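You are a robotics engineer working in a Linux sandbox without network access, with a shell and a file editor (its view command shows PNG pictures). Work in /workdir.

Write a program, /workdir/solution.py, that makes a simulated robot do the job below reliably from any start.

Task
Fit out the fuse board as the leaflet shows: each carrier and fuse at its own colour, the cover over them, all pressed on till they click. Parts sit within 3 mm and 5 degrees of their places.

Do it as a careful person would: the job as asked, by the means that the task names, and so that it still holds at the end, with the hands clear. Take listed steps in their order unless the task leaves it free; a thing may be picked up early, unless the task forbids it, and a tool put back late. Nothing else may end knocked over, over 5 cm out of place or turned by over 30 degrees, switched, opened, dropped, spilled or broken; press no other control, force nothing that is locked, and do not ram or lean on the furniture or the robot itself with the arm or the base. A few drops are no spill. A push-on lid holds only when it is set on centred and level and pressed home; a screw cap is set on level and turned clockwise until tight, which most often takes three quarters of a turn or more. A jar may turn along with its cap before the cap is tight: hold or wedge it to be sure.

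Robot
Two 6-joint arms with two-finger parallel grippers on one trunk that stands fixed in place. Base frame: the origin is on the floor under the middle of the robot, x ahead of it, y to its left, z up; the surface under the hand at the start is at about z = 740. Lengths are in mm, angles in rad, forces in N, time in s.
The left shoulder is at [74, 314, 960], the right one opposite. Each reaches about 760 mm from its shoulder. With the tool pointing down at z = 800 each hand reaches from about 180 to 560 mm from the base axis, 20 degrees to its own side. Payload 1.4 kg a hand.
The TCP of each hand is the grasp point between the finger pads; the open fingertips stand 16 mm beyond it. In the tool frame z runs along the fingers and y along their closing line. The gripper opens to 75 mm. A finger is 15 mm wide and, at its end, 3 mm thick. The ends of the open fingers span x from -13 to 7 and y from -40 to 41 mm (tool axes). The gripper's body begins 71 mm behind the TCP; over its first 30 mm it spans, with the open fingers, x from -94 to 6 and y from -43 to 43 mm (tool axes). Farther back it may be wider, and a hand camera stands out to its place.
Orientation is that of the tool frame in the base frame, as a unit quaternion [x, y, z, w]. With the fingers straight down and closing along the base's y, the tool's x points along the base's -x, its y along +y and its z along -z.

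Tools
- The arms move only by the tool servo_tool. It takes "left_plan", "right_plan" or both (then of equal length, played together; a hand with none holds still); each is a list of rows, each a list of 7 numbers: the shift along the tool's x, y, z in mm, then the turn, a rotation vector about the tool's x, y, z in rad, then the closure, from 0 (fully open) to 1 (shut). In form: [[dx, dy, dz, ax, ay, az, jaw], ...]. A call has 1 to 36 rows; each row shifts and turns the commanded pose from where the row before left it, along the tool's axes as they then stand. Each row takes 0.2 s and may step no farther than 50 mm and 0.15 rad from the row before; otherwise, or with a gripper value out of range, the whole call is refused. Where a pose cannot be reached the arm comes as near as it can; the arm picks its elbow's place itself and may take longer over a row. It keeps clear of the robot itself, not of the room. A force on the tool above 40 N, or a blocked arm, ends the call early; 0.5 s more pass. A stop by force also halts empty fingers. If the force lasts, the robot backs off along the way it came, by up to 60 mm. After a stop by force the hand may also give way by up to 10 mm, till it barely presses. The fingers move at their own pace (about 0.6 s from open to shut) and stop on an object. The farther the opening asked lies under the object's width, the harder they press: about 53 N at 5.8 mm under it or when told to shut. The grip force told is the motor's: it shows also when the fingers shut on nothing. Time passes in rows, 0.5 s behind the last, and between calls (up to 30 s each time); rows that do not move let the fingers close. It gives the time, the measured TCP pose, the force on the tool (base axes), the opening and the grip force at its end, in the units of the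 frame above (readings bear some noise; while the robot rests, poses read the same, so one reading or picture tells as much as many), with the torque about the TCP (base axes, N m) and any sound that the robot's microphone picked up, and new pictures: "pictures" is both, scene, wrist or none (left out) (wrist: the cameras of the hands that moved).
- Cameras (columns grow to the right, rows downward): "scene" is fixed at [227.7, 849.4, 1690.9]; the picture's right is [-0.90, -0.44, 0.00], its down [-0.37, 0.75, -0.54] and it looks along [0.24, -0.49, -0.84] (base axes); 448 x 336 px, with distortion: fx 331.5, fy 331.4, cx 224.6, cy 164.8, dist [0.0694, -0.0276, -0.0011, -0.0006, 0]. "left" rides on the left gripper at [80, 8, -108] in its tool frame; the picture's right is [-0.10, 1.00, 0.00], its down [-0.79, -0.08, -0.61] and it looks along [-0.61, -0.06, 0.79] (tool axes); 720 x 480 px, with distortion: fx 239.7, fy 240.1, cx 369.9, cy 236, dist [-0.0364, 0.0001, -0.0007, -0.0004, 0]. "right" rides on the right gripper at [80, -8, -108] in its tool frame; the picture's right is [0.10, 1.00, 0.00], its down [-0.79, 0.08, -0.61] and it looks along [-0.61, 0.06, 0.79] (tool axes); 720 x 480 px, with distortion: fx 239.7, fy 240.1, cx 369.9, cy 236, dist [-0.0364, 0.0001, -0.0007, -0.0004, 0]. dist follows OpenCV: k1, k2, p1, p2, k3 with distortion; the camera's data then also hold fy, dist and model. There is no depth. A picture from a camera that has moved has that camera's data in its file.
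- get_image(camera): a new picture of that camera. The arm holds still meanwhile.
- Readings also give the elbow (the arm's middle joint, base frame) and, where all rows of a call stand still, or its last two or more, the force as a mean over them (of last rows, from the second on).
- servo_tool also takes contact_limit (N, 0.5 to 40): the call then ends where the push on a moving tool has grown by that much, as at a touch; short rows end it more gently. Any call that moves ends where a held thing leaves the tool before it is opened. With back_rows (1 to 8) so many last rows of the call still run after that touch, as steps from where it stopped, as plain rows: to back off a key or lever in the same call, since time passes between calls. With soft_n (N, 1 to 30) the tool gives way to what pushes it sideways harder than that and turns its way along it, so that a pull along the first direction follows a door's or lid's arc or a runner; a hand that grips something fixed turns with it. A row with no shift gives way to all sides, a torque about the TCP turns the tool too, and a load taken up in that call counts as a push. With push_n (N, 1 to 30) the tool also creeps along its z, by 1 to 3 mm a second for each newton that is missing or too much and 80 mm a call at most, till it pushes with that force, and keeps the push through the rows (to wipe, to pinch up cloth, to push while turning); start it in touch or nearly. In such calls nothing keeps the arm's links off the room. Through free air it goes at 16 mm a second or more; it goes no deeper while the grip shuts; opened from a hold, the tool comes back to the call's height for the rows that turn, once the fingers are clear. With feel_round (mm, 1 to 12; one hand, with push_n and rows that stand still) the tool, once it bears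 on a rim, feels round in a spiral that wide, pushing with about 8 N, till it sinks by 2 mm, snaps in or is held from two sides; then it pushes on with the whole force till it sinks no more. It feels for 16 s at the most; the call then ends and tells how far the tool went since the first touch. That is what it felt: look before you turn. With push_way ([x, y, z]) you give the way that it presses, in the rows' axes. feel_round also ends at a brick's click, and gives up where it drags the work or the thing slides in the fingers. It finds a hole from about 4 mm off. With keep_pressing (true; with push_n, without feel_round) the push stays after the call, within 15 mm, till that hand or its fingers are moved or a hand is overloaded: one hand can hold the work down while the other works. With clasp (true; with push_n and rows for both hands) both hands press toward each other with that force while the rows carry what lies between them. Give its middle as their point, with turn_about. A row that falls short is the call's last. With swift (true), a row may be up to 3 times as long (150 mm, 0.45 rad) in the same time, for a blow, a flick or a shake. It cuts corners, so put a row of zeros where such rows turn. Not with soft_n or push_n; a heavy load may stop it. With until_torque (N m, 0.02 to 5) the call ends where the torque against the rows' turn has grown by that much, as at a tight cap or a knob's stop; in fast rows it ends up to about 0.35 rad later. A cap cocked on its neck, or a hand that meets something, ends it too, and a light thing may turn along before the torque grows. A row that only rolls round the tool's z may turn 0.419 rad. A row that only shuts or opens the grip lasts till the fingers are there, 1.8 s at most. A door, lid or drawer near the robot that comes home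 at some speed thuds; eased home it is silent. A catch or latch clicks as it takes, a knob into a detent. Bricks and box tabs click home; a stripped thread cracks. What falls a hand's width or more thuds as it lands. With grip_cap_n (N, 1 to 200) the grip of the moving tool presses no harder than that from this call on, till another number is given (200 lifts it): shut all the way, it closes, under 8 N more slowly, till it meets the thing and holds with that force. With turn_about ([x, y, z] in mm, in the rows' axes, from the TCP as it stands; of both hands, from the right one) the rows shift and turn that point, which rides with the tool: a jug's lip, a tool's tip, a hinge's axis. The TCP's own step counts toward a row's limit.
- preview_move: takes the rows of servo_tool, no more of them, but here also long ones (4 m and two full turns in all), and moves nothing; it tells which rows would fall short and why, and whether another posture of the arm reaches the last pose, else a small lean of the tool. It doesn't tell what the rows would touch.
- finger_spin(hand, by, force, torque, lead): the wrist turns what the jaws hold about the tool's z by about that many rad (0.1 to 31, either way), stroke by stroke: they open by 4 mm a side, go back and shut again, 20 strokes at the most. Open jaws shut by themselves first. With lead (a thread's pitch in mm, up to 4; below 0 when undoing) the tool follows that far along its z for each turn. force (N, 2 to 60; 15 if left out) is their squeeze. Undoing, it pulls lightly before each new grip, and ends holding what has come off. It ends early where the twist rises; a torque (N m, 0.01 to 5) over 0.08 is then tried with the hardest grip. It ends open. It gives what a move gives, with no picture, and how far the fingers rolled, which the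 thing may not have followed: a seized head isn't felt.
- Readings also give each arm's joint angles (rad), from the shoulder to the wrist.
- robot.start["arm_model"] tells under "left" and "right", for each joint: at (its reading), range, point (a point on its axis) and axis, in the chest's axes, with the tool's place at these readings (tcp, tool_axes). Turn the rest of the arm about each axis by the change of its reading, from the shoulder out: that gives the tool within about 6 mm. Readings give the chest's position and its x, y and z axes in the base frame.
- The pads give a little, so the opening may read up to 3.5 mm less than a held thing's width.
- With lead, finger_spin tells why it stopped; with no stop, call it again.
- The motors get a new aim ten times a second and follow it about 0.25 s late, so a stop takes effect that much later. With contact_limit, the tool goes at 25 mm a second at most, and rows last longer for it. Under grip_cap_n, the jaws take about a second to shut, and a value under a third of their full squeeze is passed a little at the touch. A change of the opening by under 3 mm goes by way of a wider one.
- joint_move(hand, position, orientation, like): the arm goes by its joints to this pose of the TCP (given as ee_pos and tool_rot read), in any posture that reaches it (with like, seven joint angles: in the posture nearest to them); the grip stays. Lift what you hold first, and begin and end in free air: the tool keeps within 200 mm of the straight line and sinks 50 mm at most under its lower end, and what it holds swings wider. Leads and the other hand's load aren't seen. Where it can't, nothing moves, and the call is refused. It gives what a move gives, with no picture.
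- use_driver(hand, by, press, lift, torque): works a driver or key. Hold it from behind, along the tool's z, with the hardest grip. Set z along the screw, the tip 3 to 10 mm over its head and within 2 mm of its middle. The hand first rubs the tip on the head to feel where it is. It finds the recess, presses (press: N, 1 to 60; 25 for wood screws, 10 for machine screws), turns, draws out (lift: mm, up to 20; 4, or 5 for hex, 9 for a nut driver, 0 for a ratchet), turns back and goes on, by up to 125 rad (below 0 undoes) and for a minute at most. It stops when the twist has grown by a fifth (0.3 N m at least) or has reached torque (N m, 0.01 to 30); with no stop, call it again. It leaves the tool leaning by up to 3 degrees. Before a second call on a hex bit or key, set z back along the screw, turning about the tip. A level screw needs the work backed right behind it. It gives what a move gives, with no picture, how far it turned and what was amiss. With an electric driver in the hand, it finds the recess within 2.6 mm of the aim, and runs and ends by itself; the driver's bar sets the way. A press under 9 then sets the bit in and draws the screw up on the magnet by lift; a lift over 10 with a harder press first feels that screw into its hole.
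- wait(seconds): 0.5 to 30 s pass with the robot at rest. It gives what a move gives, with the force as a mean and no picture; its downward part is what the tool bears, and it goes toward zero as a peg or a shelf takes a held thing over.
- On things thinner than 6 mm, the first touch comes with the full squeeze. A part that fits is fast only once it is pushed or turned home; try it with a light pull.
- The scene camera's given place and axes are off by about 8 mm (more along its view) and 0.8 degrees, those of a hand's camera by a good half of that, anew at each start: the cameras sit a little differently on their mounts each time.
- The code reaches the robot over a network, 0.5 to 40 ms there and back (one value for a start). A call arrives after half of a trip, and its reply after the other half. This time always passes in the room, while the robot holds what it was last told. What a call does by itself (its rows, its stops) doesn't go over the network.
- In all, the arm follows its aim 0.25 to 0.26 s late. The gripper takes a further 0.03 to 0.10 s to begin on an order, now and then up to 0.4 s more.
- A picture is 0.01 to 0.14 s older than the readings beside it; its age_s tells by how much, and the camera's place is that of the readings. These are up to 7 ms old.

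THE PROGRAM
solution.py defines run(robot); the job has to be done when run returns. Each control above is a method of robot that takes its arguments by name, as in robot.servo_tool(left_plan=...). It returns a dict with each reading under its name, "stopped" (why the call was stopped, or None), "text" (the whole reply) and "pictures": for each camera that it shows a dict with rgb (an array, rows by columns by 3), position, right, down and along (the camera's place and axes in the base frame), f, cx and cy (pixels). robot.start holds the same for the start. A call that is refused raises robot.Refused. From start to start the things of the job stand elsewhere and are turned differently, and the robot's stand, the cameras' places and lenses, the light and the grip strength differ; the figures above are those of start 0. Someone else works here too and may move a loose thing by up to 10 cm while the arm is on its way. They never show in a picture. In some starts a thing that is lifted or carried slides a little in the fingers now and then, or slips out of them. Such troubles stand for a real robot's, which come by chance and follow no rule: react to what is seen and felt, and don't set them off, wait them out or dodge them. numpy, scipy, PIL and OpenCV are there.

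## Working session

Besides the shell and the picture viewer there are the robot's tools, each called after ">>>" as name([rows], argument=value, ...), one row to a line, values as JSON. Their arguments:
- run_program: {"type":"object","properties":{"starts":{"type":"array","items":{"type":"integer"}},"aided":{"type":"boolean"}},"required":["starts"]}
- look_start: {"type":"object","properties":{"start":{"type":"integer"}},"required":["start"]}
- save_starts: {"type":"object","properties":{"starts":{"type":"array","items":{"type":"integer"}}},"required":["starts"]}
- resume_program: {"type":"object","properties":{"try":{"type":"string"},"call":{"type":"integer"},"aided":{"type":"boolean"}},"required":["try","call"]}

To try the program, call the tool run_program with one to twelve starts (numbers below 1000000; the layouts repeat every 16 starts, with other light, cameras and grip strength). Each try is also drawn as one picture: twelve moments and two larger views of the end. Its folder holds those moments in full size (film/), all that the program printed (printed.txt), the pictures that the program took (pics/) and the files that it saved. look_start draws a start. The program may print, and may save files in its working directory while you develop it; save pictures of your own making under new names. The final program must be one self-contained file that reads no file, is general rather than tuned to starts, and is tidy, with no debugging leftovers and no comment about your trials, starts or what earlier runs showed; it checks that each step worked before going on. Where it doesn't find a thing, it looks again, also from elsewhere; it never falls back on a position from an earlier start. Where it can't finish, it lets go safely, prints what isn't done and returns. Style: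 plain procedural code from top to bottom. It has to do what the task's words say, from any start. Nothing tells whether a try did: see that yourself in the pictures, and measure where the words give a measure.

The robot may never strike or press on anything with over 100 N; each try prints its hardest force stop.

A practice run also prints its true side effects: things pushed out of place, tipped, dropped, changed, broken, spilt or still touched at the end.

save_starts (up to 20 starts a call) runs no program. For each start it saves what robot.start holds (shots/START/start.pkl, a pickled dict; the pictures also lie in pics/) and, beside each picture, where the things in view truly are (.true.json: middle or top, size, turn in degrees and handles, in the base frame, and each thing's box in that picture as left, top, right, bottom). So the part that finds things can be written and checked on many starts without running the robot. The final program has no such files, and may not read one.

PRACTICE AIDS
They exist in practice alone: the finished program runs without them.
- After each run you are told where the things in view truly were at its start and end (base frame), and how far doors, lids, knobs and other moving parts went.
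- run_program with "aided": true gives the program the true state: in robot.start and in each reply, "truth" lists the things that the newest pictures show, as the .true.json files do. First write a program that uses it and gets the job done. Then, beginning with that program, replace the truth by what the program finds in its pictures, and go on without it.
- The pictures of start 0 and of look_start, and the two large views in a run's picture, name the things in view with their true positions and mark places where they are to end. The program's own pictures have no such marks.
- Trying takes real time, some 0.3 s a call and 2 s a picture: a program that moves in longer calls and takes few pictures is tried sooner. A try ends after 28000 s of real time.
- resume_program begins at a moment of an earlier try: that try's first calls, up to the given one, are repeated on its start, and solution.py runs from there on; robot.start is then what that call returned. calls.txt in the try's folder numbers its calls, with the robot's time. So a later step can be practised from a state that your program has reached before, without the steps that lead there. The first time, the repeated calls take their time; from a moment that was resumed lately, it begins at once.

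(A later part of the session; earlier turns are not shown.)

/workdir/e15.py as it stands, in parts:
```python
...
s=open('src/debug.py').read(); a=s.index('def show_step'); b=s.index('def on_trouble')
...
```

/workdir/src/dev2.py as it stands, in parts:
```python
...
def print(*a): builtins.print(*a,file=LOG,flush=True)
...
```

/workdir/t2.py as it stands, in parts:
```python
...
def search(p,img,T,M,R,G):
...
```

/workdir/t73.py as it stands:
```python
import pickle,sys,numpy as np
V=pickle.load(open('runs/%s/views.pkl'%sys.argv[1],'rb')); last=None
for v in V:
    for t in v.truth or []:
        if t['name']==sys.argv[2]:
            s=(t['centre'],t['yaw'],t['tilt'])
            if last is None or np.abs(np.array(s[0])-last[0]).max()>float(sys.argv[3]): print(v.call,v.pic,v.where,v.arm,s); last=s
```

```bash
cd /workdir && python3 brief.py '049*'
```

```text
--- 049_start135
39/18 bca L36 w68: L3.4(-1.9,4,14) q L0.4(-2,-3.6,14) q L0.7(-2.5,-2.3,14) q L0.1(-2,-3.6,14) q L0.1(-2.3,-6.8,14) q L-7.9 p <t hand): the arm was blocked> P p <t hand): the arm was blocked> P RG RG RG RG RG L-10.8 *
212/73 rca L18: L-8.7 *
249/85 yca L30: !!253/87 it lost lg - - - -
279/98 yca L-1 w24 PINCH T90: g0.08 lg 53/25 76/14 90/13 90/13
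316/107 yca L48 w68 relay T50: !!332/111 the fingers did not clos lg 90/13 90/13 90/13 90/13
357/121 yca L84 w68 relay T90: S1.5 lg 88/13 90/13 90/13 90/13
385/130 yca L54 w68 relay T90: g0.45 S2.5 lg 1/21 90/13 90/13 90/13
420/141 yca L72 w68 relay T90: lg 89/13 90/13 90/13 90/13
450/149 yca L54 w68 relay T90: g0.49 lg 2/21 0/21 0/21 0/21
489/159 yca L18: L-1.8(-2.2,0.3,14) q L-8.3 *
545/177 gca L24: S2. L-1.8(-2,0.6,14) q L-8.4 *
598/196 bfu R12 relay:
625/205 bfu L18: RG L0.8(0.5,-0.4,6) L0.1(-0.8,-0.9,6) *
677/224 rfu L18: L0.7(-0.2,0.2,6) *
719/239 yfu R18 relay: g0.52 g0.48
746/248 yfu L18: L0.9(1.8,-0.3,6) L0.6(0.9,0.1,6) *
791/266 gfu L24: L0.5(1.1,0.3,6) L0.6(0.2,0.7,6) L0.4(0.2,0.7,6) *
855/290 cover R48 relay:
887/300 cover L48 relay: <the held thing left the tool> !!910/308 it slipped out of the fi
933/317 cover L48 relay:
969/327 cover L18: L-16.1 * end real 2327 cpu 172
--- 049_start136
38/17 gca L12: S3.5 L-5.2 *
74/32 yca L54 w68 relay T90: !!79/34 it lost lg - - - -
106/46 yca L54 w68 relay T90: lg 0/21 90/13 90/13 90/13
140/55 yca L72 w68 relay T90: lg 87/14 90/13 90/13 90/13
164/62 yca L84 w68 relay T90: lg 90/14 90/13 90/13 90/13
192/72 yca L-42 w68 relay T90: lg 2/28 0/21 0/21 0/21
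224/81 yca L6: L-7. *
257/92 rca L12: L-7.7 *
291/105 bca L12: L-8.3 *
321/116 gfu L18: L0.(-0.2,0.3,6) *
361/129 yfu L0: L0.2(1.5,0.6,6) *
400/144 rfu L0: L0.6(0.5,-0.4,6) *
436/157 bfu L0: L-0.2(-0,-0,6) *
473/169 cover L24: <the held thing left the tool> !!490/178 it slipped out of the fi
515/189 cover L30: L0.5(-0.4,0.3,19) RG RG RG RG RG L8.7(-0.3,7.1,27) L-14.1 p *P end real 1483 cpu 112
--- 049_start140
38/17 gca L18: L-6.8 *
70/29 yca L24: g0.38 L1.5(3,-0.9,14) q L-7.8 *
114/46 rca L12: L-8.1 *
148/59 bca L12: L-8. *
184/71 gfu R12 relay:
211/79 gfu L18: L0.3(1.1,0.1,6) *
248/92 yfu R0 relay:
273/100 yfu L18: L0.1(2,0.1,6) L0.1(1,-0.9,6) p P L-1.8(3,0.1,4) L-1.1(5,-0.9,3) p P S-0.5 L0.8(5,-0.9,4) L0.(4,-0.9,4) RG L1.6(3,0.1,6) L1.4(1,-0.9,6) !!424/152 it did not click home
452/162 yfu L18: L0.2(1,-0.9,6) *
493/175 rfu L12: L0.5(1,-0.8,6) *
529/188 bfu R12 relay:
553/195 bfu L12: L0.4(-0.1,-0.8,6) *
588/207 cover R36 relay:
612/214 cover L18: L-15.9 * end real 1431 cpu 113
--- 049_start141
39/18 gca L42 w68: g0.00 S3. L-6.8 *
75/31 yca L-36: !!89/36 the fingers did not clos lg 7/21 28/19 90/13 90/13
113/45 yca L0 w20 PINCH T90: g0.13 lg 58/17 90/13 90/13 90/13
139/54 yca L-90 w68 relay T90: lg 92/13 90/13 90/13 90/13
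170/64 yca L-78 w68 relay T90: lg 90/13 90/13 90/13 90/13
204/75 yca R-42 w68 relay T90: lg 3/21 0/21 0/21 0/21
245/89 yca L-42: L-6.3 *
301/106 rca L24: L-8.3 *
336/119 bca L0 relay TUMB T18: lg 8/22 20/20 58/15 90/13
363/126 bca L-84 w68 relay T90: lg 90/13 90/13 90/13 90/13
390/135 bca L-42 w68 relay T90: lg 2/22 0/21 0/21 0/21
421/144 bca L12: L-7.8 *
456/158 gfu R18 relay: g0.50 g0.50
486/167 gfu L-12: L1.7(1,-2.1,7) L0.2(0.5,0.1,7) p < (hand on something outside)> P L0.2(1.3,-1.1,7) RG L0.1(1.5,-0.1,7) p <t hand): the arm was blocked> P L-0.1(-0.7,-0.7,7) p < (hand on something outside)> P RG L0.1(1.5,-0.1,7) L-1.5(3.6,0.5,5) L1.2(2.2,-1.3,7) !!669/224 it did not click home
697/233 gfu L-12: g0.52 L1.2(-0.7,-0.7,7) L-0.1(0.5,0.1,6) p < (hand on something outside)> P RG RG RG RG RG L-0.5(0.7,1.1,6) p < (hand on something outside)> P L0.7(1.5,-0.1,7) p < (hand on something outside)> P RG RG RG RG RG L-1.8(0.7,1.1,4) RG RG RG RG L2.4(0.3,-0.9,7) L-0.(-1.7,-0.5,7) *
928/289 yfu L24: L1.3(2.4,0.1,6) L0.3(-0.5,0.7,6) *
978/306 rfu L18: g0.54 RG L1.8(1.4,1.2,6) L-0.(-0,-0.6,6) *
1038/327 bfu R12 relay: RG RG g0.53 g0.53
1089/338 bfu L18: g0.53 g0.44 L1.7(0.9,0.1,6) L0.3(-2,0.7,7) *
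1135/356 cover R54: !!1172/370 the board lost !!1173/370 a pose is out of reach !!1174/370 a pose is out of reach !!1175/370 a pose is out of reach !!1176/370 a pose is out of reach !!1177/370 a pose is out of reach <t hand): the arm was blocked> !!1179/370 a pose is out of reach end real 2686 cpu 229
--- 049_start142
40/19 gca L18: L-8.9 *
80/34 yca L18: RG L-8.6(-10,2.4,14) p P L-8.6(-10.3,1.5,14) p P L-8.7(-10,2.4,14) p P L-8.6(-9.3,1.2,14) p P L-8.7(-10.3,1.5,14) p P L-8.6(-10.3,1.5,14) p P L-8.7(-10,2.4,14) p P L-8.7(-10.3,1.5,14) p P !!240/95 it did not click home lg 0/21 8/21 22/20 90/13
274/106 yca L-42 w68 relay T90: lg 1/21 0/21 0/21 0/21
306/115 yca L12: L-7.2 *
342/127 rca L18: L-9.1 *
380/141 bca L12: L-4.2(-3.7,-0.2,14) p P L-4.3(-4.7,0.1,14) p P L-4.4(-5.7,0.3,14) p P L-4.3(-4.7,0.1,14) p P L-4.1(-5.4,1.3,14) p P L-4.3(-5.7,0.3,14) p P L-4.3(-5.7,0.3,14) p P L-4.3(-5.7,0.3,14) p P !!539/195 it did not click home lg 1/21 0/21 0/21 0/21
572/205 bca L6: L-4.3(-5.4,1.3,14) p P L-4.5(-4.7,0.1,14) p P L-4.5(-5.7,0.3,14) p P L-4.3(-4.7,0.1,14) p P L-4.4(-4.7,0.1,14) p P L-4.6(-5.7,0.3,14) p P L-4.5(-5.7,0.3,14) p P L-4.6(-4.7,0.1,14) p P !!723/260 it did not click home lg 1/21 0/21 0/21 0/21
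756/269 bca L6: L-5.(-5.7,0.3,14) p P L-5.(-5.4,1.3,14) p P L-5.1(-6.6,0.6,14) p P L-5.2(-5.7,0.3,14) p P L-5.2(-5.7,0.3,14) p P L-5.2(-5.9,-0.6,14) p P L-5.3(-5.7,0.3,14) p P L-5.3(-5.7,0.3,14) p P !!921/326 it did not click home lg 0/21 0/21 0/21 0/21
952/335 bca L6: L-4.8(-6.6,0.6,14) p P L-5.(-5.7,0.3,14) p P L-5.(-5.4,1.3,14) p P L-5.2(-5.7,0.3,14) p P L-5.1(-5.7,0.3,14) p P L-5.3(-6.9,-0.4,14) p P L-5.1(-5.7,0.3,14) p P L-5.2(-5.7,0.3,14) p P !!1103/389 it did not click home lg 0/21 0/21 0/21 0/21
1138/399 bca L6: L-5.3(-6.6,0.6,14) p P L-5.4(-6.6,0.6,14) p P L-5.5(-5.7,0.3,14) p P L-5.5(-6.6,0.6,14) p P L-5.5(-6.6,0.6,14) p P L-5.5(-6.6,0.6,14) p P L-5.5(-6.6,0.6,14) p P L-5.5(-6.6,0.6,14) p P !!1326/460 it did not click home lg 1/21 0/21 0/21 0/21 end real 3638 cpu 267
--- 049_start143
40/19 gca L6: L-7.6 *
77/32 yca L18: L-6. p *P
113/45 rca L6: L-3.4(-2.4,-1.7,14) q L-7.5 *
164/66 bca L6: S2.5 L-6.7 p *P
202/79 gfu L-6: L-0.4(1.3,0.2,6) p P S-1. RG RG RG RG RG L0.3(0.4,0.4,7) *
283/100 yfu L-6: L-1.(0.3,-0.3,6) *
324/114 rfu L6: L0.9(0.9,-0.2,6) *
356/126 bfu L0: L-1.1(0.6,0,5) *
389/137 cover R42 relay:
420/148 cover L18: RG L-14.1 * end real 1056 cpu 69
```

```bash
cd /workdir && cat seg.sh; ./seg.sh 049_start142 380 425 70
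```

```text
#!/bin/bash
# seg.sh RUN FROM TO [n]
if [ -n "$4" ]; then cat runs/$1/dev.txt; else grep -v "nudge\|####" runs/$1/dev.txt; fi | awk -F/ -v a=$2 -v b=$3 '$1>=a && $1<=b' | sed 's/  */ /g; s/\[ /[/g' | cut -c1-${W:-170}
380/141 == blue carrier [350.2 476.1 21. ] tilt 0 score [0.8] left lean 12 width 26 x 0 cost 0.5 seat roll 0 Q [0.52, 0.51, 2.04, 0.52, 0.17, 1.12]
384/143 track 0.89 [0.8 -0.6 -0.7 0. 0. 0.3]
384/143 track 0.91 [-2.4 0.4 0.9 0. -0. -0.1]
384/143 cross [2.4 -1.2 -3.9] [0.89, 0.91]
384/143 track 0.89 [0.7 -0.1 -0.6 0. 0. 0.1]
384/143 track 0.95 [-0.8 0.2 0.3 0. 0. -0.2]
384/143 cross [2.2 -1.1 -4.3] [0.89, 0.95]
384/143 track 0.88 [0.4 -0.1 -0.3 0. 0. 0.2]
384/143 track 0.95 [-0.8 0.1 0.3 0. 0. -0.1]
384/143 cross [2.1 -1.1 -4.3] [0.88, 0.95]
388/145 track 0.97 [0.4 0.3 -0.4 0. 0. 0.2]
389/145 nudge [0. 0. 0. 5.3 -3.9 -5.8] [-1. -2. 0.5 1.4 -5.1 -7.2] [0. 0. 0. 12.6 -12.8 -13.3]
390/146 track 1.00 [-0.4 0.1 0.3 -0. -0. -0.1]
392/146 nudge [0. 4.3 0. 7.4 0. 0. ] [-0.8 0.7 -0.4 5.3 -1.7 -0.1] [0. 27. 0. 14.2 0. 0. ]
393/146 nudge [0. 4. 0. 2.7 0. 0. ] [-0.8 2.2 -0.3 4.7 -0.6 -1.9] [0. 28.4 0. 15.2 0. 0. ]
393/146 at grasp [-0.5 -0.2 -0.6 0.1 0.3 -0.1] pad [352.2 474.4 20.6] F [-1.0, 0.0, -0.7] gap 44.0 
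394/146 shut pad [352.4 474.6 20.8] F [-1.9, -1.2, -0.6] gap 25.3 
395/147 grip share 0.97 change [0.4 -0.1 0. -0. -0. 0. ]
399/149 off seat [-1.5 0.1 37.1 0.3 0.5 -0. ] true [-3.7 -0.2 41.3] yaw 0 tilt 1 board 135 0.94 [-0.2 0.3 -0.3]
401/150 off seat [0.4 -0.9 19. 0.1 0.4 0. ] true [-2.1 -1.7 23.3] yaw 0 tilt 1 board 122 0.92 [0.7 1.6 -0.2]
402/150 nudge [0. 0. 0. -5.4 -3.3 0. ] [-1.3 -0.2 -0.3 -12.2 -5.3 0.1] [0. 0. 0. -21. -12.2 0. ]
403/150 nudge [0. 0. 0. 6.5 0. 1.9] [-2.1 0.2 0.1 6.9 0. -0. ] [0. 0. 0. 15.1 0. 10.7]
404/150 nudge [0. -0. 0. 0. -5. 0.] [-0.8 0.3 -1. 0.8 -4.7 -0. ] [0. 0. 0. 0. -11.2 0. ]
405/151 off seat [2.5 -0.5 19.1 0.3 -0.1 0.1] true [0.1 -1.3 23.3] yaw 0 tilt 1 board 125 0.93 [-0.1 0.4 -0.4]
406/151 nudge [0. 0. 0. 0. 4.3 0. ] [-0.2 -0.2 -0.1 0. 0.7 0.1] [0. 0. 0. 0. 20.9 0. ]
407/151 nudge [0. 0. 0. 0. 3.2 0. ] [-0.1 0.1 -0.1 -0.1 4. -0. ] [0. 0. 0. 0. 22. 0.]
408/152 off seat [2.4 -1.4 19.1 0.1 0. 0. ] true [-0.9 -1. 23.3] yaw 0 tilt 1 board 120 0.91 [-0.2 0.2 -0.2]
411/153 off seat [-0.8 0.3 9.8 0.8 1.3 -0. ] true [-3.7 -0.2 14.3] yaw 0 tilt 1 board 110 0.93 [-0.1 0.7 -0.9]
411/153 landed [-1.3 0.3 -4.2] [0. 0. 0.] [-0.9 1. ]
412/153 push 19 pad [470.3 209.8 56.6] F [-5.8, 1.6, 6.5] gap 25.3 
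413/153 push 27 pad [470.5 209.7 56.5] F [-6.1, 2.5, 6.9] gap 25.3 
414/154 off seat [-0.4 0.1 9.7 0.9 1.3 -0. ] true [-2.8 -0.5 14.3] yaw 0 tilt 1 board 109 0.92 [-0.1 0.9 -1.1]
414/154 learn [0. 0. -0.]
416/155 off seat [-0.2 -0. 28.8 0.9 1.1 -0. ] true [-2.8 -0.5 33.3] yaw 0 tilt 1 board 129 0.90 [0.4 0.2 0.5]
418/156 off seat [1.2 -1.8 22.9 -0.1 -0.5 -0.1] true [-1.1 -2. 27.3] yaw 0 tilt 1 board 135 0.94 [0.6 1.6 0.3]
419/156 nudge [0. 9.3 0. -6. -4.4 0. ] [-2.8 9.1 0.4 -12.6 -4.1 0.1] [0. 34.3 0. -19.7 -11.4 0. ]
420/156 nudge [0. 0. 0. 5.9 -5.9 0. ] [-1.4 -0.4 0.6 -0.3 -5.2 0. ] [0. 0. 0. 15. -11.5 0. ]
421/156 nudge [0. 0. 0. 5.6 -3.6 0. ] [-0.5 -0.1 0.1 0.1 -4.8 -0. ] [0. 0. 0. 16.5 -11.8 0. ]
422/156 nudge [0. 0. 0. 5.5 0. 0. ] [0.8 0.3 -1. 9.9 0.5 -0. ] [0. 0. 0. 18. 0. 0.]
423/156 nudge [0. 0. 0. -2.7 0. -4.4] [0. -1.1 1.4 -2.1 1.2 -6.8] [0. 0. 0. -18.1 0. -12.6]
424/157 off seat [2. -0.2 19.3 0.5 -0.6 0.4] true [-0.6 -0.1 23.3] yaw 0 tilt 2 board 120 0.89 [-0.1 0.3 0.3]
425/157 nudge [0. 0. 0. 0. 5.2 0. ] [-0.2 0.4 -0.3 -0.5 6.1 -0.1] [0. 0. 0. 0. 21.6 0. ]
```

```bash
cd /workdir && cat p/07*.py p/08*.py
```

```text
# ---------------------------------------------------------------- the parts

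def new_part(kind, colour, body, metal=(), rests=(), seat=(0, 0, 0)):
    """A part's frame lies in the middle of its body, x along it and z up as it is to be seated.

    metal lists the corners of boxes that stand out from the body. Each rest is a way the part can
    lie on a level surface: its turn about x and about y, and the height of its middle.
    """
    hull = ConvexHull(body)
    bare_ends = (kind == "fuse") & (abs(hull.equations[:, 0]) > 0.9)
    return SimpleNamespace(kind=kind, colour=colour, name=kind if kind == "cover" else f"{colour} {kind}",
                           hull=hull, painted=~bare_ends, half=body.max(0), rests=rests,
                           metal=[box(np.eye(4), *np.sort(corners, 0)) for corners in metal],
                           seat=pose(seat, Z * np.pi / 2 * (kind != "cover")), pose=None, tumbled=False, seated=False)


def rings(*profile):
    angles = np.arange(20) * np.pi / 10
    return np.array([(radius * np.cos(a), radius * np.sin(a), height) for radius, height in profile for a in angles])


def new_carrier(index):
    rounding = unit(CORNERS[1:] + 1) * 2.5
    body = (CORNERS[:, None] * ([31.5, 10.5, 4.5] + rounding)).reshape(-1, 3)
    pin = 16 + 3 * index
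    one_end = np.array([[(17, -8, 7), (23, 8, 12)], [(17, 7.5, 10), (23, 10.3, 20)], [(17, -10.3, 10), (23, -7.5, 20)],
                        [(26.7, -5, 7), (28.5, 5, 17)], [(pin - 2, -2, -21), (pin + 2, 2, -7)]])
    rests = [(0, 0, 21), (np.pi / 2, 0, 13), (0.87, 0, 14), (np.pi, 0, 20), (0, 0, 7)]
    return new_part("carrier", COLOURS[index], body, [*one_end, *one_end * [-1, 1, 1]], rests,
                    (BLOCK_X[index], 0, BLOCK_TOP + 7))


def new_fuse(index):
    caps = [[(14.7 * side, -6.3, -6.3), (25.5 * side, 6.3, 6.3)] for side in (-1, 1)]
    return new_part("fuse", COLOURS[index], rings((6.5, -14.7), (6.5, 14.7))[:, ::-1], caps, [(0, 0, 7), (0, 0, 3)],
                    (BLOCK_X[index], 0, 64))


def new_cover():
    return new_part("cover", "brown", CORNERS * [102, 42, 30], [[(-12, -12, 30), (12, 12, 56)]], [(0, 0, 30)],
                    (0, 0, PLATE_TOP + 30))


KNOB = new_part("knob", "brown", rings((11.5, 30), (14, 42), (14, 53), (11, 56)))


def mark(part):
    """The middle of what is coloured on a part, in its frame."""
    return 44.0 * Z * (part.kind == "cover")


def part_boxes(part, T):
    return [(T, part.half)] + [(T @ middle, half) for middle, half in part.metal]


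def part_outline(part, eye):
    """Points and directions round what the eye, given in the part's frame, sees of its body."""
    hull = part.hull
    seen = part.painted & (hull.equations @ np.r_[eye, 1] > 0)
    face, corner = np.nonzero(seen[:, None] & ~seen[hull.neighbors])
    if not len(face):
        return np.zeros((2, 0, 3))
    start, end, inner = (hull.points[hull.simplices[face, (corner + i) % 3]] for i in (1, 2, 0))
    ways = unit(end - start) * np.sign((np.cross(end - start, inner - start) * (eye - start)).sum(1))[:, None]
    reached = np.r_[0, np.cumsum(length(end - start))]
    steps = np.linspace(0, reached[-1], 50 + int(reached[-1] / 6), endpoint=False)
    share, edge = np.modf(np.interp(steps, reached, range(len(reached))))
    edge = edge.astype(int)
    return start[edge] + share[:, None] * (end - start)[edge], ways[edge]


def fit_part(view, part, T, spread, reach):
    """Edge fit of a part that is at most so many mm from T."""
    def outline(T):
        eye = (inverse(T) @ view.camera)[:3, 3]
        points, ways = part_outline(part, eye)
        keep = in_sight(view, apply(T, points))
        if part.kind != "fuse":
            keep &= ~behind(points, eye, [(middle, half + 0.8) for middle, half in part.metal])
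        return points[keep], ways[keep]

    def paint_begins(profiles):
        hue = np.cos(np.radians(TINTS[part.colour][0] - np.array([0, 120, 240])))
        richness = 100 * (profiles @ hue) / (profiles.mean(2) + 20)
        painted = np.pad(has_tint(profiles, part.colour, shade=True), ((0, 0), (5, 5)), "edge")
        change = np.gradient(richness, axis=1) + 30 * any_edge(np.log(profiles + 30))
        return change * cv2.blur(0.3 + (painted[:, 10:] & ~painted[:, :-10]), (5, 1))

    def faint_edge(profiles):
        change = np.gradient(profiles, axis=1)
        change = cv2.blur(change / np.sqrt(1 + length(change) / 2)[..., None], (1, 7))
        greening = cv2.blur(change @ [-1.0, 1.5, -0.5], (3, 1))
        return length(change) + 3 * greening * (part.kind == "cover")

    if part.kind == "cover":
        knob = fit_part(view, KNOB, T, spread, reach)
        if knob.share > 0.4:
            T, spread = knob.pose, knob.spread + doubt(0.7, 0)
    pixels = reach * view.focal[0] / length(T[:3, 3] - view.camera[:3, 3])
    reaches = np.round(np.geomspace(max(pixels, 3), 3, 4))
    if part.kind in ("cover", "holder"):
        return fit_edges(view, T, spread, outline, reaches, faint_edge, faintest=0.8, bleed=0.3)
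    return fit_edges(view, T, spread, outline, reaches, paint_begins, bleed=1.0)


def likeness(view, part, poses):
    """For poses at about one place: how well the part's paint and brass overlap those in the picture."""
    middle = apply(poses, part.hull.points).mean((0, 1))
    zoom = length(middle - view.camera[:3, 3]) / view.focal[0]
    corner = project(view, middle) - 60 / zoom
    window = corner + grid((0, 120), (0, 120), 0, 1)[..., :2] / zoom
    rgb, clear = sample(view.rgb, window), sample(clear_mask(view), window) > 0.99
    paint = has_tint(rgb, part.colour, glare=True)
    brass = (has_tint(rgb, "brass") | has_tint(rgb, "yellow", glare=True) & ~has_tint(rgb, "yellow")) & (part.kind == "carrier")
    paint, brass = (cv2.dilate(np.uint8(mask), cv2.getStructuringElement(1, (3, 3))) > 0 for mask in (paint, brass))
    solids = [part.hull.points] + [apply(middle, CORNERS * half) for middle, half in part.metal]
    centres = np.array([solid.mean(0) for solid in solids])
    roots = np.clip(centres, -part.half, part.half)
    corners = [np.int32((project(view, apply(poses, solid)) - corner) * zoom * 8) for solid in solids]
    scores = []
    for i, eye in enumerate((inverse(poses) @ view.camera)[:, :3, 3]):
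        drawn = np.zeros((120, 120), np.uint8)
        for j in np.argsort(((centres - roots) * (eye - roots)).sum(1)):
            cv2.fillConvexPoly(drawn, cv2.convexHull(corners[j][i]), 2 * (part.kind == "carrier") if j else 1, 8, 3)
        near = cv2.dilate(drawn, np.ones((15, 15), np.uint8)) > 0
        agreed = (drawn == 1) & paint | (drawn == 2) & brass
        scores.append((agreed & clear).sum() / (30 + (((drawn > 0) | near & (paint | brass)) & clear).sum()))
    return np.array(scores)


def rest_guesses(part, pixel, view, solids):
    """Poses in which a part seen at a pixel lies level on the table or on a solid, with how odd each would be."""
    around = (on_level(view, pixel, 25 + mark(part)[2]) + 15 * CORNERS) * [1, 1, 0] + 5 * Z
    grounds = set(np.max([(T[2, 3] + half[2]) * (distance(around, [(T, half)]) < 0)
                          for T, half in solids if half[2] < 20], 0))
    for ground, (roll, pitch, height) in itertools.product(grounds, part.rests):
        if ground + height < part.rests[1 if part.kind == "carrier" else 0][2]:
            continue
        middle = on_level(view, pixel, ground + height + mark(part)[2])[0] - mark(part)
        headings = np.arange(0, np.pi * (2 if roll % np.pi or pitch else 1), np.pi / 20)
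        poses = pose(middle, np.outer(headings, Z)) @ pose(turn=(roll, pitch, 0))
        if part.kind != "cover":
            poses = [best_shifted(view, part, poses[likeness(view, part, poses).argmax()])]
        for T in poses:
            yield T, 0.06 * sum([bool(roll or pitch), roll > 2, ground > 0 and height > part.half[2]])


def tumbled_guesses(part, pixel, views, solids):
    """The likeliest poses, of any slant, in which a part seen at a pixel of the last view leans on something."""
    rolls = (0, 0.4, 0.85, 1.25, 1.6, 2.1, 2.6, np.pi) if part.kind == "carrier" else (0,)
    angles = list(itertools.product(np.arange(24) * np.pi / 12, np.arange(-3, 4) * 0.33, rolls))
    turns = Rotation.from_euler("ZYX", angles).as_rotvec()
    core = np.outer(np.linspace(-0.8, 0.8, 5), part.half * X)
    corners = np.vstack([apply(T, CORNERS * half) for T, half in part_boxes(part, np.eye(4))])
    for height in range(10, 75, 9):
        poses = pose(on_level(views[-1], pixel, height), turns)
        sunk, floating = (room(poses, np.c_[points, np.zeros(len(points))], solids) for points in (core, corners))
        poses = poses[(sunk > 0) & (floating < 3)]
        if len(poses):
            poses = poses[np.argsort(likeness(views[-1], part, poses) + 0.03 * poses[:, 2, 2])[-10:]]
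            scores = [sum(likeness(view, part, best_shifted(view, part, T)[None])[0] for view in views) for T in poses]
            for T in poses[np.argsort(scores)[-3:]]:
                yield T, 0.09 - 0.03 * T[2, 2]


def best_shifted(view, part, T):
    poses = pose(grid((-6, 7), (-6, 7), 0, 3).reshape(-1, 3)) @ T
    return poses[likeness(view, part, poses).argmax()]


def weigh_guess(part, T, oddness, views, solids, tumbled=False):
    """Fit a guessed pose to the views, the last one last, and score how well they bear it out."""
    axes = np.kron(np.eye(2), T[:3, :3])
    spread = doubt((6, 6, 1.5), 0.15) if tumbled else doubt((6, 6, 1), (0.01, 0.01, 0.2))
    fit, scores = SimpleNamespace(pose=T, spread=axes.T @ spread @ axes), []
    for view in [views[-1], *views]:
        blur = doubt(0.3 + 0.004 * length(T[:3, 3] - view.camera[:3, 3]), 0.004)
        if part.kind == "cover":
            fit = fit_part(view, part, fit.pose.copy(), fit.spread + blur, 8)
            scores.append(likeness(view, KNOB, fit.pose[None])[0] ** 0.5 * fit.share)
        else:
            fit = fit_part(view, part, best_shifted(view, part, fit.pose), fit.spread + blur, 4)
            scores.append(likeness(view, part, fit.pose[None])[0] ** 0.7 * fit.share ** 0.3)
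    fit.score = np.mean(scores[1:]) - oddness - 0.01 * abs(fit.pose[2, 3] - T[2, 3])
    fit.pose[:3, 3] = on_level(views[-1], project(views[-1], fit.pose[:3, 3]), T[2, 3])[0]
    fit.tumbled = tumbled
    fit.score -= 0.2 * (distance(apply(fit.pose, CORNERS * part.half / 2), solids).min() < -1)
    return fit


# ---------------------------------------------------------------- what else stands on the table

TABLE = grid((130, 950), (-520, 920), 0, 4)
LEAFLET_LEAN = 0.47
PLATFORM = box(np.eye(4), (-200, -390, -100), (170, 390, 110))      # what the arms are mounted on


def fixtures(world):
    board = [] if world.board is None else board_boxes(world.board)
    return [PLATFORM] + board + world.leaflet + [(holder.pose, holder.half) for holder in world.holders]


def obstacles(world, *ignored):
    """Boxes for all that is known to stand on the table."""
    ignored = [*ignored, *(arm.load for arm in world.arms)]
    return fixtures(world) + [piece for part in world.parts if part.pose is not None
                              and not any(part is other for other in ignored) for piece in part_boxes(part, part.pose)]


def nearest_views(views, place):
    """The views that cover a place, the nearest last."""
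    return sorted([view for view in views if in_sight(view, place[None])[0]],
                  key=lambda view: -length(view.camera[:3, 3] - place))


def track(view, part, reach, scope=0):
    """Refine the pose of a resting thing, from starts within scope. Gives the share of its outline that is seen."""
    axes = np.kron(np.eye(2), part.pose[:3, :3])
    sight = unit(view.camera[:3, 3] - part.pose[:3, 3])
    grazing, small = 1 / (sight[2] ** 2 + 0.05), part.kind in ("carrier", "fuse")
    spread = doubt((reach / 2, reach / 2, 0.12 * grazing + small * reach / 6), (0.003, 0.003, reach / 100 / grazing ** 0.5))
    starts = pose(grid((-scope, scope + 1), (-scope, scope + 1), 0, 7).reshape(-1, 3)) @ part.pose
    fit = max((fit_part(view, part, start, axes.T @ spread @ axes, reach) for start in starts),
              key=lambda fit: fit.share - 0.005 * length(fit.pose[:3, 3] - part.pose[:3, 3]))
    # A small part's size in the picture tells too little about its distance.
    fit.pose[:3, 3] -= small * sight * ((fit.pose - part.pose)[:3, 3] @ sight)
    dbg('   track %.2f'%fit.share,as_vector(inverse(part.pose)@fit.pose)*DEG) if part.kind!='holder' else 0  #D
    if fit.share > 0.33:
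        part.pose = fit.pose
    return fit.share


def triangulate(part, views):
    """Refine the pose of a part by where the lines of sight to it cross. False if a view does not show it."""
    expected, shares = part.pose[:3, 3].copy(), []
    for reach, scope in ((6, 14), (6, 0), (4, 0)):
        information, pull, shares = np.diag([0.03, 0.03, 0.16]), np.zeros(3), []
        for view in views:
            shares.append(track(view, part, reach, scope))
            sight = unit(view.camera[:3, 3] - part.pose[:3, 3])
            across = 5 * shares[-1] ** 2 * (np.eye(3) - np.outer(sight, sight))
            information, pull = information + across, pull + across @ (part.pose[:3, 3] - expected)
            part.pose[:3, 3] = expected + np.linalg.solve(information, pull) if scope or view is views[-1] else part.pose[:3, 3]
        dbg('   cross',part.pose[:3,3]-expected,np.round(shares,2).tolist())  #D
    return min(shares) > 0.2


def mean_over(views, images, points):
    """The mean of what the images, one for each view, show at these points; near views count most."""
    total = sum(sample(np.dstack([image * clear_mask(view), clear_mask(view)]), project(view, points))
                * (500 / length(points - view.camera[:3, 3])[..., None]) ** 4 for view, image in zip(views, images))
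    return total[..., 0] / (total[..., 1] + 0.03)


def longest_run(flags):
    """The stretch of a row of shares in which they are most often above a half."""
    sums = np.r_[0, np.cumsum(flags - 0.5)]
    return slice(*np.unravel_index(np.triu(sums - sums[:, None]).argmax(), (len(sums),) * 2))


def find_table(views):
    """A tall box over the table top, which is grey from its front edge on."""
    greys = [(view.rgb.min(2) > 0.85 * view.rgb.max(2)) & (view.rgb.min(2) > 0.5 * TABLE_GREY) for view in views]
    bare = mean_over(views, greys, TABLE)
    front = longest_run(bare[abs(TABLE[:, 0, 1] - 400) < 300].mean(0)).start
    corners = TABLE[longest_run(bare[:, front:front + 30].mean(1)), front:]
    return box(np.eye(4), corners[0, 0] - 500 * Z, corners[-1, -1] + 500 * Z)


def find_holder(views, coloured, wooden, half):
    """The oblong of this size that best covers a colourful stretch of the table, and how well it does."""
    matches = []
    for heading in np.radians(np.arange(0, 180, 3)):
        beyond = (abs(apply(pose(turn=-Z * heading), grid((-136, 137), (-136, 137), 0, 4))) - half)[..., :2]
        inner, ring = np.clip(0.5 - beyond.max(2) / 4, 0, 1), np.clip(2 - abs(beyond.max(2) - 8) / 4, 0, 1)
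        inside, ends, sides = (cv2.filter2D(np.float32(image), -1, area / area.sum(), borderType=1) for image, area in
                               ((coloured, inner), (wooden, ring * beyond.argmin(2)), (wooden, ring * beyond.argmax(2))))
        match = inside - 0.5 * ends - 0.4 * sides
        matches.append((match.max(), heading, *TABLE.reshape(-1, 3)[match.argmax(), :2]))
    match, heading, x, y = max(matches)
    holders = [new_part("holder", "wood", CORNERS * half) for _ in range(5)]
    for holder, shift in zip(holders, (0, -15, 15, -30, 30)):
        holder.pose, holder.match = pose((x, y, half[2]), Z * heading) @ pose(X * shift), match
        holder.share = sum(track(view, holder, 10) for view in nearest_views(views, holder.pose[:3, 3])[-3:]) / 3
        holder.pose = levelled(holder.pose, half[2])
    return max(holders, key=lambda holder: holder.share)


def find_holders(world, views):
    """The two wooden holders, which are more colourful than the table and differ only in size."""
    richness = [1 - view.rgb.min(2) / (view.rgb.max(2) + 1) for view in views]
    coloured, wooden = (mean_over(views, [np.interp(image, (0.12, 0.24, 0.42, 0.5), (0, 1, 1, vivid)) for image in richness],
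                                  TABLE + 12 * Z) * (distance(TABLE, [world.table]) < -8) for vivid in (0.8, 0))
    world.holders, sizes = [], [(100, 37.5, 7), (115, 42.5, 11)]
    coloured[distance(TABLE, fixtures(world)) < 12] = 0
    first = find_holder(views, coloured, wooden, sizes[0])
    there = distance(TABLE, [(first.pose, first.half)]) < 40
    pairs = [[find_holder(views, coloured * area, wooden, half) for area, half in zip(areas, sizes)]
             for areas in ((there, ~there), (~there, there))]
    find_holders.pairs = pairs  #D
    best = max(pairs, key=lambda pair: pair[0].share + pair[1].share)
    world.holders = [holder for holder in best if holder.match > 0.45]


def find_leaflet(arms, views):
    """A box for the leaning leaflet: the sheet on which both hands' cameras see the same print."""
    cells = np.array([grid((480, 1080), (-300, 780), z, 6) for z in range(40, 260, 8)])
    agreement = 1
    for arm in arms:
        own = [view for view in views if view.arm is arm]
        greys = [view.rgb.min(2) for view in own]
        details = [cv2.GaussianBlur(grey, (0, 0), 1.5) - cv2.GaussianBlur(grey, (0, 0), 6) for grey in greys]
        agreement = agreement * mean_over(own, np.clip(details, -25, 25), cells)
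    matches = []
    for heading in np.radians(np.arange(-39, 40, 3)):
        T = pose((0, 240, 0), Z * heading)
        feet = apply(T, grid((450, 1000), (-700, 700), 0, 6))
        sheet = sum(sample(layer, (feet + T[:3, 0] * z * np.tan(LEAFLET_LEAN) - cells[0, 0, 0])[..., :2] / 6)
                    for layer, z in zip(agreement, cells[:, 0, 0, 2]))
        match = cv2.GaussianBlur(cv2.blur(sheet, (1, 70)), (1, 31), 5)
        matches.append((match.max(), heading, *feet.reshape(-1, 3)[match.argmax()]))
    _, heading, *foot = max(matches)
    T = pose(foot, Z * heading)
    return [box(T @ pose(turn=Y * LEAFLET_LEAN), (-3, -230, 0), (60, 230, 300)), box(T, (70, -230, 0), (200, 230, 140))]


def search_part(world, part, views):
    """Look for a part all over the table. Its pose is None if the views do not show it."""
    marks = apply(world.board, MARKS[[i for i in range(8) if COLOURS[i % 4] == part.colour]])
    others = [piece for other in world.parts if other is not part and other.kind != "cover"
              and other.pose is not None for piece in part_boxes(other, other.pose)]
    decoys = [(T, half + 4) for T, half in others + world.leaflet] + [(pose(place), np.array([21, 21, 4])) for place in marks]
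    least, most = {"carrier": (300, 4000), "fuse": (60, 900), "cover": (300, 1400)}[part.kind]
    height, places, fits = part.rests[0][2] + mark(part)[2] + 4, [], []
    for view in views:
        pixels, areas = patches(view, part.colour)
        for pixel, area in zip(pixels, areas):
            place = on_level(view, pixel, height)[0]
            way = (place - view.camera[:3, 3]) @ view.camera[:3, :3]
            if (least < area * way[2] ** 3 / length(way) / view.focal.prod() < most
                    and distance(place, [world.table]) < 0
                    and not behind(on_level(view, pixel, height - 25), view.camera[:3, 3], decoys)[0]):
                places.append((length(way) - area / 100, place, view, pixel))
    tried, solids = [], fixtures(world)
    for _, place, view, pixel in sorted(places, key=lambda entry: entry[0]):
        if len(tried) < 8 and all(length(place - other) > 25 for other in tried):
            tried.append(place)
            eye = view.camera[:3, 3]
            pair = [other for other in nearest_views(views, place) if length(other.camera[:3, 3] - eye) > 40][-1:] + [view]
            fits += [(weigh_guess(part, *guess, pair, solids), pixel, pair)
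                     for guess in rest_guesses(part, pixel, view, solids)]
    part.pose = None
    if fits:
        best, pixel, pair = max(fits, key=lambda entry: entry[0].score)
        search_part.level = best.score  #D
        if best.score < 0.65 and part.kind != "cover":
            leaning = max([best] + [weigh_guess(part, *guess, pair, solids, tumbled=True) for guess in
                                    tumbled_guesses(part, pixel, pair, solids + others)], key=lambda fit: fit.score)
            if length((abs(leaning.pose[2]) - abs(best.pose[2])) / [0.25, 0.25, 0.25, 7]) > 1:
                best = leaning
        search_part.fits = [best]+[f[0] for f in fits]  #D
        part.pose, part.tumbled = best.pose if best.score > 0.33 else None, best.tumbled
```

```bash
cd /workdir && cat > t75.py <<'E'
import sys,re,glob,numpy as np
V=lambda s:np.array(s.split(),float)
rows=[]
for f in sorted(glob.glob('runs/%s/dev.txt'%sys.argv[1])):
    cur=None
    for l in open(f):
        w=l.split()
        if len(w)<2: continue
        if w[1]=='==':
            m=re.search(r'(left|right) lean (\S+) width (\S+)',l); p=V(re.search(r'\[(.*?)\]',l)[1])
            cur=dict(n=w[0]+' '+w[2][0]+w[3][:2],arm=m[1][0],lean=m[2],w=m[3],p=p,e=[],S=0)
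        elif w[1]=='cross' and cur: cur['c']=V(re.search(r'\[(.*?)\]',l)[1])
        elif w[1]=='touched' and cur: cur['t']=w[3]
        elif w[1]=='SLIDE' and cur and '[0. 0.]' not in l: cur['S']=1
        elif w[1]=='off' and cur and 'true' in l:
            e=V(re.search(r'\[(.*?)\]',l)[1])[:3]-V(re.search(r'true \[(.*?)\]',l)[1]); cur['e'].append(e)
        elif w[1]=='landed' and cur:
            if cur['e']:
              r=np.hypot(cur['p'][0]-60,cur['p'][1]-(300 if cur['arm']=='l' else -300))
              print(f[10:17],cur['n'],cur['arm'],cur['lean'],cur['w'],'r%.0f'%r,'cross %.1f'%cur['c'][2],'err %.1f'%np.mean(cur['e'],0)[2],'without %.1f'%(np.mean(cur['e'],0)[2]-cur['c'][2]),cur.get('t',''),'S'*cur['S'])
            cur=None
E
python3 t75.py '049*'
```

```text
tart135 39/18 bca l 36 68 r593 cross 3.1 err 3.4 without 0.3  
tart135 212/73 rca l 18 26 r498 cross -2.0 err -0.8 without 1.2  
tart135 489/159 yca l 18 26 r497 cross -3.1 err -2.1 without 1.0  
tart135 545/177 gca l 24 26 r544 cross -2.3 err -1.9 without 0.4  S
tart135 625/205 bfu l 18 14 r446 cross 0.2 err 0.4 without 0.2 -1.1 
tart135 677/224 rfu l 18 14 r397 cross -3.8 err 0.2 without 4.0 2.3 
tart135 746/248 yfu l 18 14 r409 cross -0.9 err 0.9 without 1.8 -1.1 
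tart135 791/266 gfu l 24 14 r545 cross -4.4 err 0.1 without 4.5 2.2 
tart135 969/327 c[4 l 18 28 r471 cross -2.6 err 0.5 without 3.1  
tart136 38/17 gca l 12 26 r367 cross -2.0 err -0.3 without 1.7  S
tart136 224/81 yca l 6 26 r282 cross -0.8 err 0.8 without 1.6  
tart136 257/92 rca l 12 26 r333 cross -1.2 err 0.1 without 1.3  
tart136 291/105 bca l 12 26 r407 cross -2.6 err -0.4 without 2.2  
tart136 321/116 gfu l 18 14 r428 cross -2.6 err -0.3 without 2.3 1.3 
tart136 361/129 yfu l 0 14 r458 cross 0.6 err 0.1 without -0.5 -2.4 
tart136 400/144 rfu l 0 14 r258 cross -2.0 err -0.1 without 1.9 0.6 
tart136 436/157 bfu l 0 14 r319 cross -2.9 err -0.7 without 2.2 1.2 
tart136 515/189 c[5 l 30 28 r570 cross 1.7 err 0.3 without -1.4  
tart140 38/17 gca l 18 26 r412 cross -0.1 err 1.1 without 1.2  
tart140 70/29 yca l 24 26 r530 cross -0.5 err 1.3 without 1.8  
tart140 114/46 rca l 12 26 r398 cross -1.4 err -0.3 without 1.1  
tart140 148/59 bca l 12 26 r435 cross -0.7 err -0.4 without 0.3  
tart140 211/79 gfu l 18 14 r471 cross 0.6 err -0.2 without -0.8 -0.4 
tart140 273/100 yfu l 18 14 r507 cross 1.4 err 0.1 without -1.3 -1.2 
tart140 452/162 yfu l 18 14 r426 cross 0.9 err 0.4 without -0.5 -0.8 
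tart140 493/175 rfu l 12 14 r367 cross -1.9 err 0.2 without 2.1 1.2 
tart140 553/195 bfu l 12 14 r420 cross 1.1 err 0.1 without -1.0 -0.9 
tart140 612/214 c[3 l 18 28 r375 cross -2.4 err 0.6 without 3.0  
tart141 39/18 gca l 42 68 r429 cross 0.6 err 1.2 without 0.6  S
tart141 245/89 yca l -42 26 r403 cross 1.5 err 2.2 without 0.7  
tart141 301/106 rca l 24 26 r423 cross -1.9 err -0.4 without 1.5  
tart141 421/144 bca l 12 26 r381 cross -1.5 err 0.4 without 1.9  
tart141 486/167 gfu l -12 14 r407 cross -1.1 err 0.7 without 1.8 0.8 
tart141 697/233 gfu l -12 14 r416 cross -3.5 err 0.2 without 3.7 3.2 
tart141 928/289 yfu l 24 14 r546 cross -0.0 err 1.2 without 1.2 -0.0 
tart141 978/306 rfu l 18 14 r471 cross -1.3 err 1.1 without 2.4 0.9 
tart141 1089/338 bfu l 18 14 r497 cross -0.4 err 1.0 without 1.4 0.1 
tart142 40/19 gca l 18 26 r529 cross -1.7 err -0.9 without 0.8  
tart142 80/34 yca l 18 26 r557 cross -9.0 err -8.5 without 0.5  
tart142 306/115 yca l 12 26 r466 cross -0.0 err 1.0 without 1.0  
tart142 342/127 rca l 18 26 r523 cross -2.8 err -1.0 without 1.8  
tart142 380/141 bca l 12 26 r339 cross -4.3 err -4.3 without 0.0  
tart142 572/205 bca l 6 26 r418 cross -4.8 err -4.4 without 0.4  
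tart142 756/269 bca l 6 26 r417 cross -5.1 err -5.5 without -0.4  
tart142 952/335 bca l 6 26 r415 cross -4.9 err -5.3 without -0.4  
tart142 1138/399 bca l 6 26 r419 cross -5.2 err -5.5 without -0.3  
tart143 40/19 gca l 6 26 r387 cross -1.5 err 0.3 without 1.8  
tart143 77/32 yca l 18 26 r530 cross -4.8 err -1.5 without 3.3  
tart143 113/45 rca l 6 26 r460 cross -5.3 err -3.7 without 1.6  
tart143 164/66 bca l 6 26 r416 cross -2.0 err 0.5 without 2.5  S
tart143 202/79 gfu l -6 14 r408 cross -0.6 err -0.2 without 0.4 1.3 
tart143 283/100 yfu l -6 14 r504 cross 1.2 err -1.2 without -2.4 -1.0 
tart143 324/114 rfu l 6 14 r450 cross -1.5 err 0.6 without 2.1 0.8 
tart143 356/126 bfu l 0 14 r456 cross 2.4 err -0.8 without -3.1 -2.0 
tart143 420/148 c[4 l 18 28 r501 cross 1.9 err -0.7 without -2.6  
```

```bash
cd /workdir && python3 t73.py 049_start135 'yellow fuse carrier' 4 | head -8; python3 t73.py 049_start136 'yellow fuse carrier' 4 | head -8;  ./seg.sh 049_start141 75 95;  ./seg.sh 049_start142 240 256; ./seg.sh 049_start141 1135 1180
```

```text
4 1 look_around left ([570.0, 673.0, 761.0], 83.0, 0)
251 86 hover_over left ([548.0, 749.0, 753.0], -96.0, 90)
294 103 line_up left ([544.0, 756.0, 753.0], 87.0, 87)
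304 105 pick_up left ([544.0, 760.0, 759.0], -70.0, 116)
314 106 look_at left ([435.0, 505.0, 753.0], 19.0, 90)
339 113 look_around left ([436.0, 497.0, 753.0], 46.0, 90)
374 128 pick_up left ([435.0, 496.0, 801.0], -151.0, 87)
383 129 look_at left ([429.0, 468.0, 753.0], 120.0, 90)
4 1 look_around left ([515.0, 559.0, 761.0], -76.0, 0)
70 29 look_at left ([499.0, 611.0, 753.0], 106.0, 90)
126 53 pick_up left ([500.0, 611.0, 802.0], -176.0, 90)
138 54 look_at left ([527.0, 527.0, 753.0], -120.0, 90)
152 60 pick_up left ([526.0, 528.0, 800.0], -152.0, 90)
162 61 look_at left ([336.0, 330.0, 753.0], 90.0, 90)
181 70 pick_up left ([338.0, 330.0, 803.0], -38.0, 90)
190 71 look_at left ([333.0, 329.0, 753.0], 90.0, 90)
75/31 == yellow carrier [619.7 622.7 21. ] tilt 0 score [0.8] left lean -36 width 26 x 10 cost 10.3 [-0.4 -0. 0.2] seat roll 0 Q [0.35, 1.23, 1.02, 0.33, -0.39, 2.01]
79/33 track 0.69 [1.3 1.5 -0.8 -0. -0. 0.6]
79/33 track 0.59 [0.3 -4.1 0.8 -0. -0. 0. ]
79/33 cross [2.1 1.2 -3.6] [0.69, 0.59]
79/33 track 0.88 [-0.8 1.3 -0.8 0. 0. -0. ]
79/33 track 0.53 [0.8 -3.4 0.8 0. 0. -1.3]
79/33 cross [1.9 0.6 -5. ] [0.88, 0.53]
79/33 track 0.88 [-0.2 0.6 -0.3 -0. 0. 1.2]
79/33 track 0.63 [1. -2.4 0.7 0. 0. 0. ]
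79/33 cross [2.1 0.7 -4.8] [0.88, 0.63]
82/34 track 0.78 [-0.4 -1.6 0.5 0. 0. -0.6]
84/35 track 0.71 [0.6 -0. 0.1 -0. 0. 2. ]
86/36 track 0.82 [0.3 0.5 -0.2 0. 0. -1.3]
88/36 at grasp [-0.2 0.4 -1. 0.1 0.8 0.2] pad [620.4 613.2 21.1] F [-1.1, 0.2, 0.1] gap 44.1 
89/36 shut pad [620.5 613.1 21.2] F [-0.8, -0.6, -0.1] gap 34.4 
89/36 !! yellow carrier the fingers did not close on it squarely [None, None]
93/36 letgo 7/21 28/19 90/13 90/13
240/95 !! yellow carrier it did not click home [None, None]
241/95 aside 1.0 [0. 0.] [370. 15. 21.]
244/95 down [-3.6 3.6 -7.3] [1.2 0.4 -0. ]
249/95 straight [-0.8 1.4 -2.6] [0.6 -0.1 -0.1]
253/95 letgo 0/21 8/21 22/20 90/13
1135/356 == cover [654.9 -175.7 30. ] tilt 1 score [0.89] right lean 54 width 28 x 0 cost 20.6 seat roll 0 Q [0.04, 1.06, 1.02, 0.4, -0.83, -0.83]
1140/359 track 0.88 [-0.7 -3.9 -0.7 0. -0.1 0.1]
1140/359 track 0.91 [2.9 1.5 0.4 -0. -0.1 0.2]
1140/359 cross [0.8 -5.9 3.4] [0.88, 0.91]
1140/359 track 0.62 [-4.6 -2.7 -0. -0. 0.1 0.2]
1140/359 track 0.82 [4.4 3.3 -2.3 -0. -0.2 -0.2]
1140/359 cross [-0.8 -11.4 4.1] [0.62, 0.82]
1140/359 track 0.65 [-1.8 -2. -0.1 -0. 0.1 0.2]
1140/359 track 0.59 [0.7 1.4 -0.3 -0. 0. 0.5]
1140/359 cross [0.5 -11.9 2.5] [0.65, 0.59]
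1143/360 track 0.86 [5.1 1.9 -2.8 -0. -0.2 -0.8]
1151/361 track 0.80 [0.3 0.3 0.3 -0. 0. 0.1]
1156/361 at grasp [-2.2 -2.1 -1.7 0.1 0.4 0.3] pad [657.5 -183.3 76.7] F [-3.8, 0.3, -0.4] gap 46.0 ['stops so far: 6']
1157/361 shut pad [656.8 -182.9 76.6] F [-3.1, 0.5, 0.3] gap 28.5 ['stops so far: 6']
1159/363 grip share 0.79 change [1.4 0.1 0.3 -0.1 0.1 0.6]
1161/364 SWING 0.63 0.72 [-6.4 0.1 -0.1 -0.1 8.1 -2.7]
1163/365 SWING 0.43 0.65 [8. 0.3 0.6 0.3 -8.8 0.6]
1163/365 off seat [3.9 7.7 75. 0.3 -9.3 0.8] true [7.8 7.8 76.3] yaw 3 tilt 8 board 40 0.71 [1.8 -2.5 0.2]
1165/366 SWING 0.66 0.92 [-0.9 -0.2 0.3 -0. 0.8 2.3]
1165/366 off seat [-2.8 -0.4 44. 0.3 1. 3. ] true [3. -0.3 43.3] yaw 2 tilt 1 board 70 0.78 [3.8 1.3 0.2]
1168/368 SWING 0.37 0.81 [-1.3 -0. 0.2 0. 1.6 -0.2]
1168/368 off seat [2.8 -1.5 35.9 1.1 0.9 -0.7] true [8.1 -0.4 36.3] yaw -1 tilt 1 board 67 0.61 [1. 4.2 -0.3]
1172/370 SWING 0.19 0.76 [2.8 -0.1 -0.2 -0. -2.5 -0.1]
1172/370 !! cover the board is no longer where it was [None, None]
1173/370 aside inf [0. 0.] [580. 365. 30.]
1173/370 !! cover a pose is out of reach [None, None]
1174/370 aside inf [0. 0.] [580. 365. 30.]
1174/370 !! cover a pose is out of reach [None, None]
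1175/370 aside inf [0. 0.] [580. 365. 30.]
1175/370 !! cover a pose is out of reach [None, None]
1176/370 aside inf [0. 0.] [580. 365. 30.]
1176/370 !! cover a pose is out of reach [None, None]
1177/370 aside inf [0. 0.] [580. 365. 30.]
1177/370 !! cover a pose is out of reach [None, None]
1178/370 >> servo_tool stopped in row 10 (right hand): the arm was blocked; the commanded pose is now the measured one 
1179/370 aside inf [0. 0.] [580. 365. 30.]
1179/370 !! cover a pose is out of reach [None, None]
1179/370 end real 2686 cpu 229
```

```bash
cd /workdir && sed -n '/^def calibrate(/,$p' p/06*.py; sed -n 1,25p p/06*.py
```

```text
def calibrate(world, views):
    """Fit both arms' base poses and joint zeros, and the board's pose, to sightings of the board."""
    spread = np.array([10, 4, 7, 0.006, 0.01, 0.008, 0.012, 0.02, 0.06, 0.03, 0.06, 0.003, 0.003, 0.003])
    sightings = []
    for arm in world.arms:
        own = [view for view in views if view.arm is arm]
        weights = []
        for view in own:
            T = inverse(view.board)
            lever = np.block([[T[:3, :3], np.cross(T[:3, 3], T[:3, :3].T).T], [np.zeros((3, 3)), T[:3, :3]]])
            play = lever * [0.7, 0.7, 0.7, 0.003, 0.003, 0.003]
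            weights.append(np.linalg.inv(np.linalg.cholesky(view.spread + play @ play.T)))
        sightings.append((np.reshape([view.q for view in own], (-1, 6)),
                          np.reshape([view.board for view in own], (-1, 4, 4)), np.reshape(weights, (-1, 6, 6))))

    def misses(x):
        world.board = pose([*x[:2] * 10, 0], Z * x[2] / 30)
        result = [x[3:]]
        for arm, errors, (q, seen, weights) in zip(world.arms, x[3:].reshape(2, -1) * spread, sightings):
            arm.base = pose(arm.shoulder - TABLE_HEIGHT * Z + errors[:3], errors[3:6] - 0.018 * Y)
            arm.zero, arm.mount = np.r_[0, errors[6:11]], pose(turn=errors[11:]) @ arm.finger_mount
            miss = as_vector(inverse(tool_at(arm, q) @ arm.mount @ seen) @ world.board) if len(q) else q
            result.append(np.einsum("nij,nj->ni", weights, miss).ravel())
        return np.concatenate(result)

    nearest = min(views, key=lambda view: length(view.board[:3, 3]))
    T = nearest.camera @ nearest.board
    x = np.r_[T[:2, 3] / 10, np.arctan2(T[1, 0], T[0, 0]) * 30, np.zeros(2 * len(spread))]
    for loss in ("soft_l1", "cauchy"):
        x = least_squares(misses, x, loss=loss, f_scale=3, max_nfev=30).x
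    misses(x)
    world.misses = misses(x)  #D


# ---------------------------------------------------------------- the board

# The board's frame lies on the table under the middle of the four blocks, x from green to blue.
BLOCK_X = np.array([-81.0, -27.0, 27.0, 81.0])
BLOCK_TOP, PLATE_TOP, LABEL_Y = 36.7, 18.7, -58.25
MARKS = np.array([(x, 0, BLOCK_TOP) for x in BLOCK_X] + [(x, LABEL_Y, PLATE_TOP) for x in BLOCK_X])
SQUARE = np.array([(-1, -1, 0), (1, -1, 0), (1, 1, 0), (-1, 1, 0)])


def rectangle(middle, half_x, half_y, spacing, facing=None):
    """Point, direction and both face normals along the rim of a solid's top or bottom face, or of a print."""
    corners = middle + SQUARE * [half_x, half_y, 0]
    return [(point, way, *((Z, -Z) if facing is None else (facing, np.cross(way, Z))))
            for point, way in zip(*along_lines(corners, np.roll(corners, -1, 0), spacing, 3))]


BOARD_EDGES = np.vstack([rectangle(mark, 17.1, 38.1, 8, Z) for mark in MARKS[:4]]
                        + [rectangle((x, 0, PLATE_TOP), 16.9, 37.9, 8, -Z) for x in BLOCK_X]
                        + [[(corner * [16.9, 37.9, 0] + (x, 0, z), Z, corner * X, corner * Y)
                            for x in BLOCK_X for z in (23, 27, 31) for corner in SQUARE]]
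                        + [rectangle(mark, 12.8, 6.8, 8) for mark in MARKS[:4]]
                        + [rectangle(mark, 23.15, 10.65, 8) for mark in MARKS[4:]]
                        + [rectangle((0, -9.5, PLATE_TOP), 124.3, 65, 10, Z), rectangle((0, -9.5, 1.2), 124.3, 65, 20, -Z)])
```

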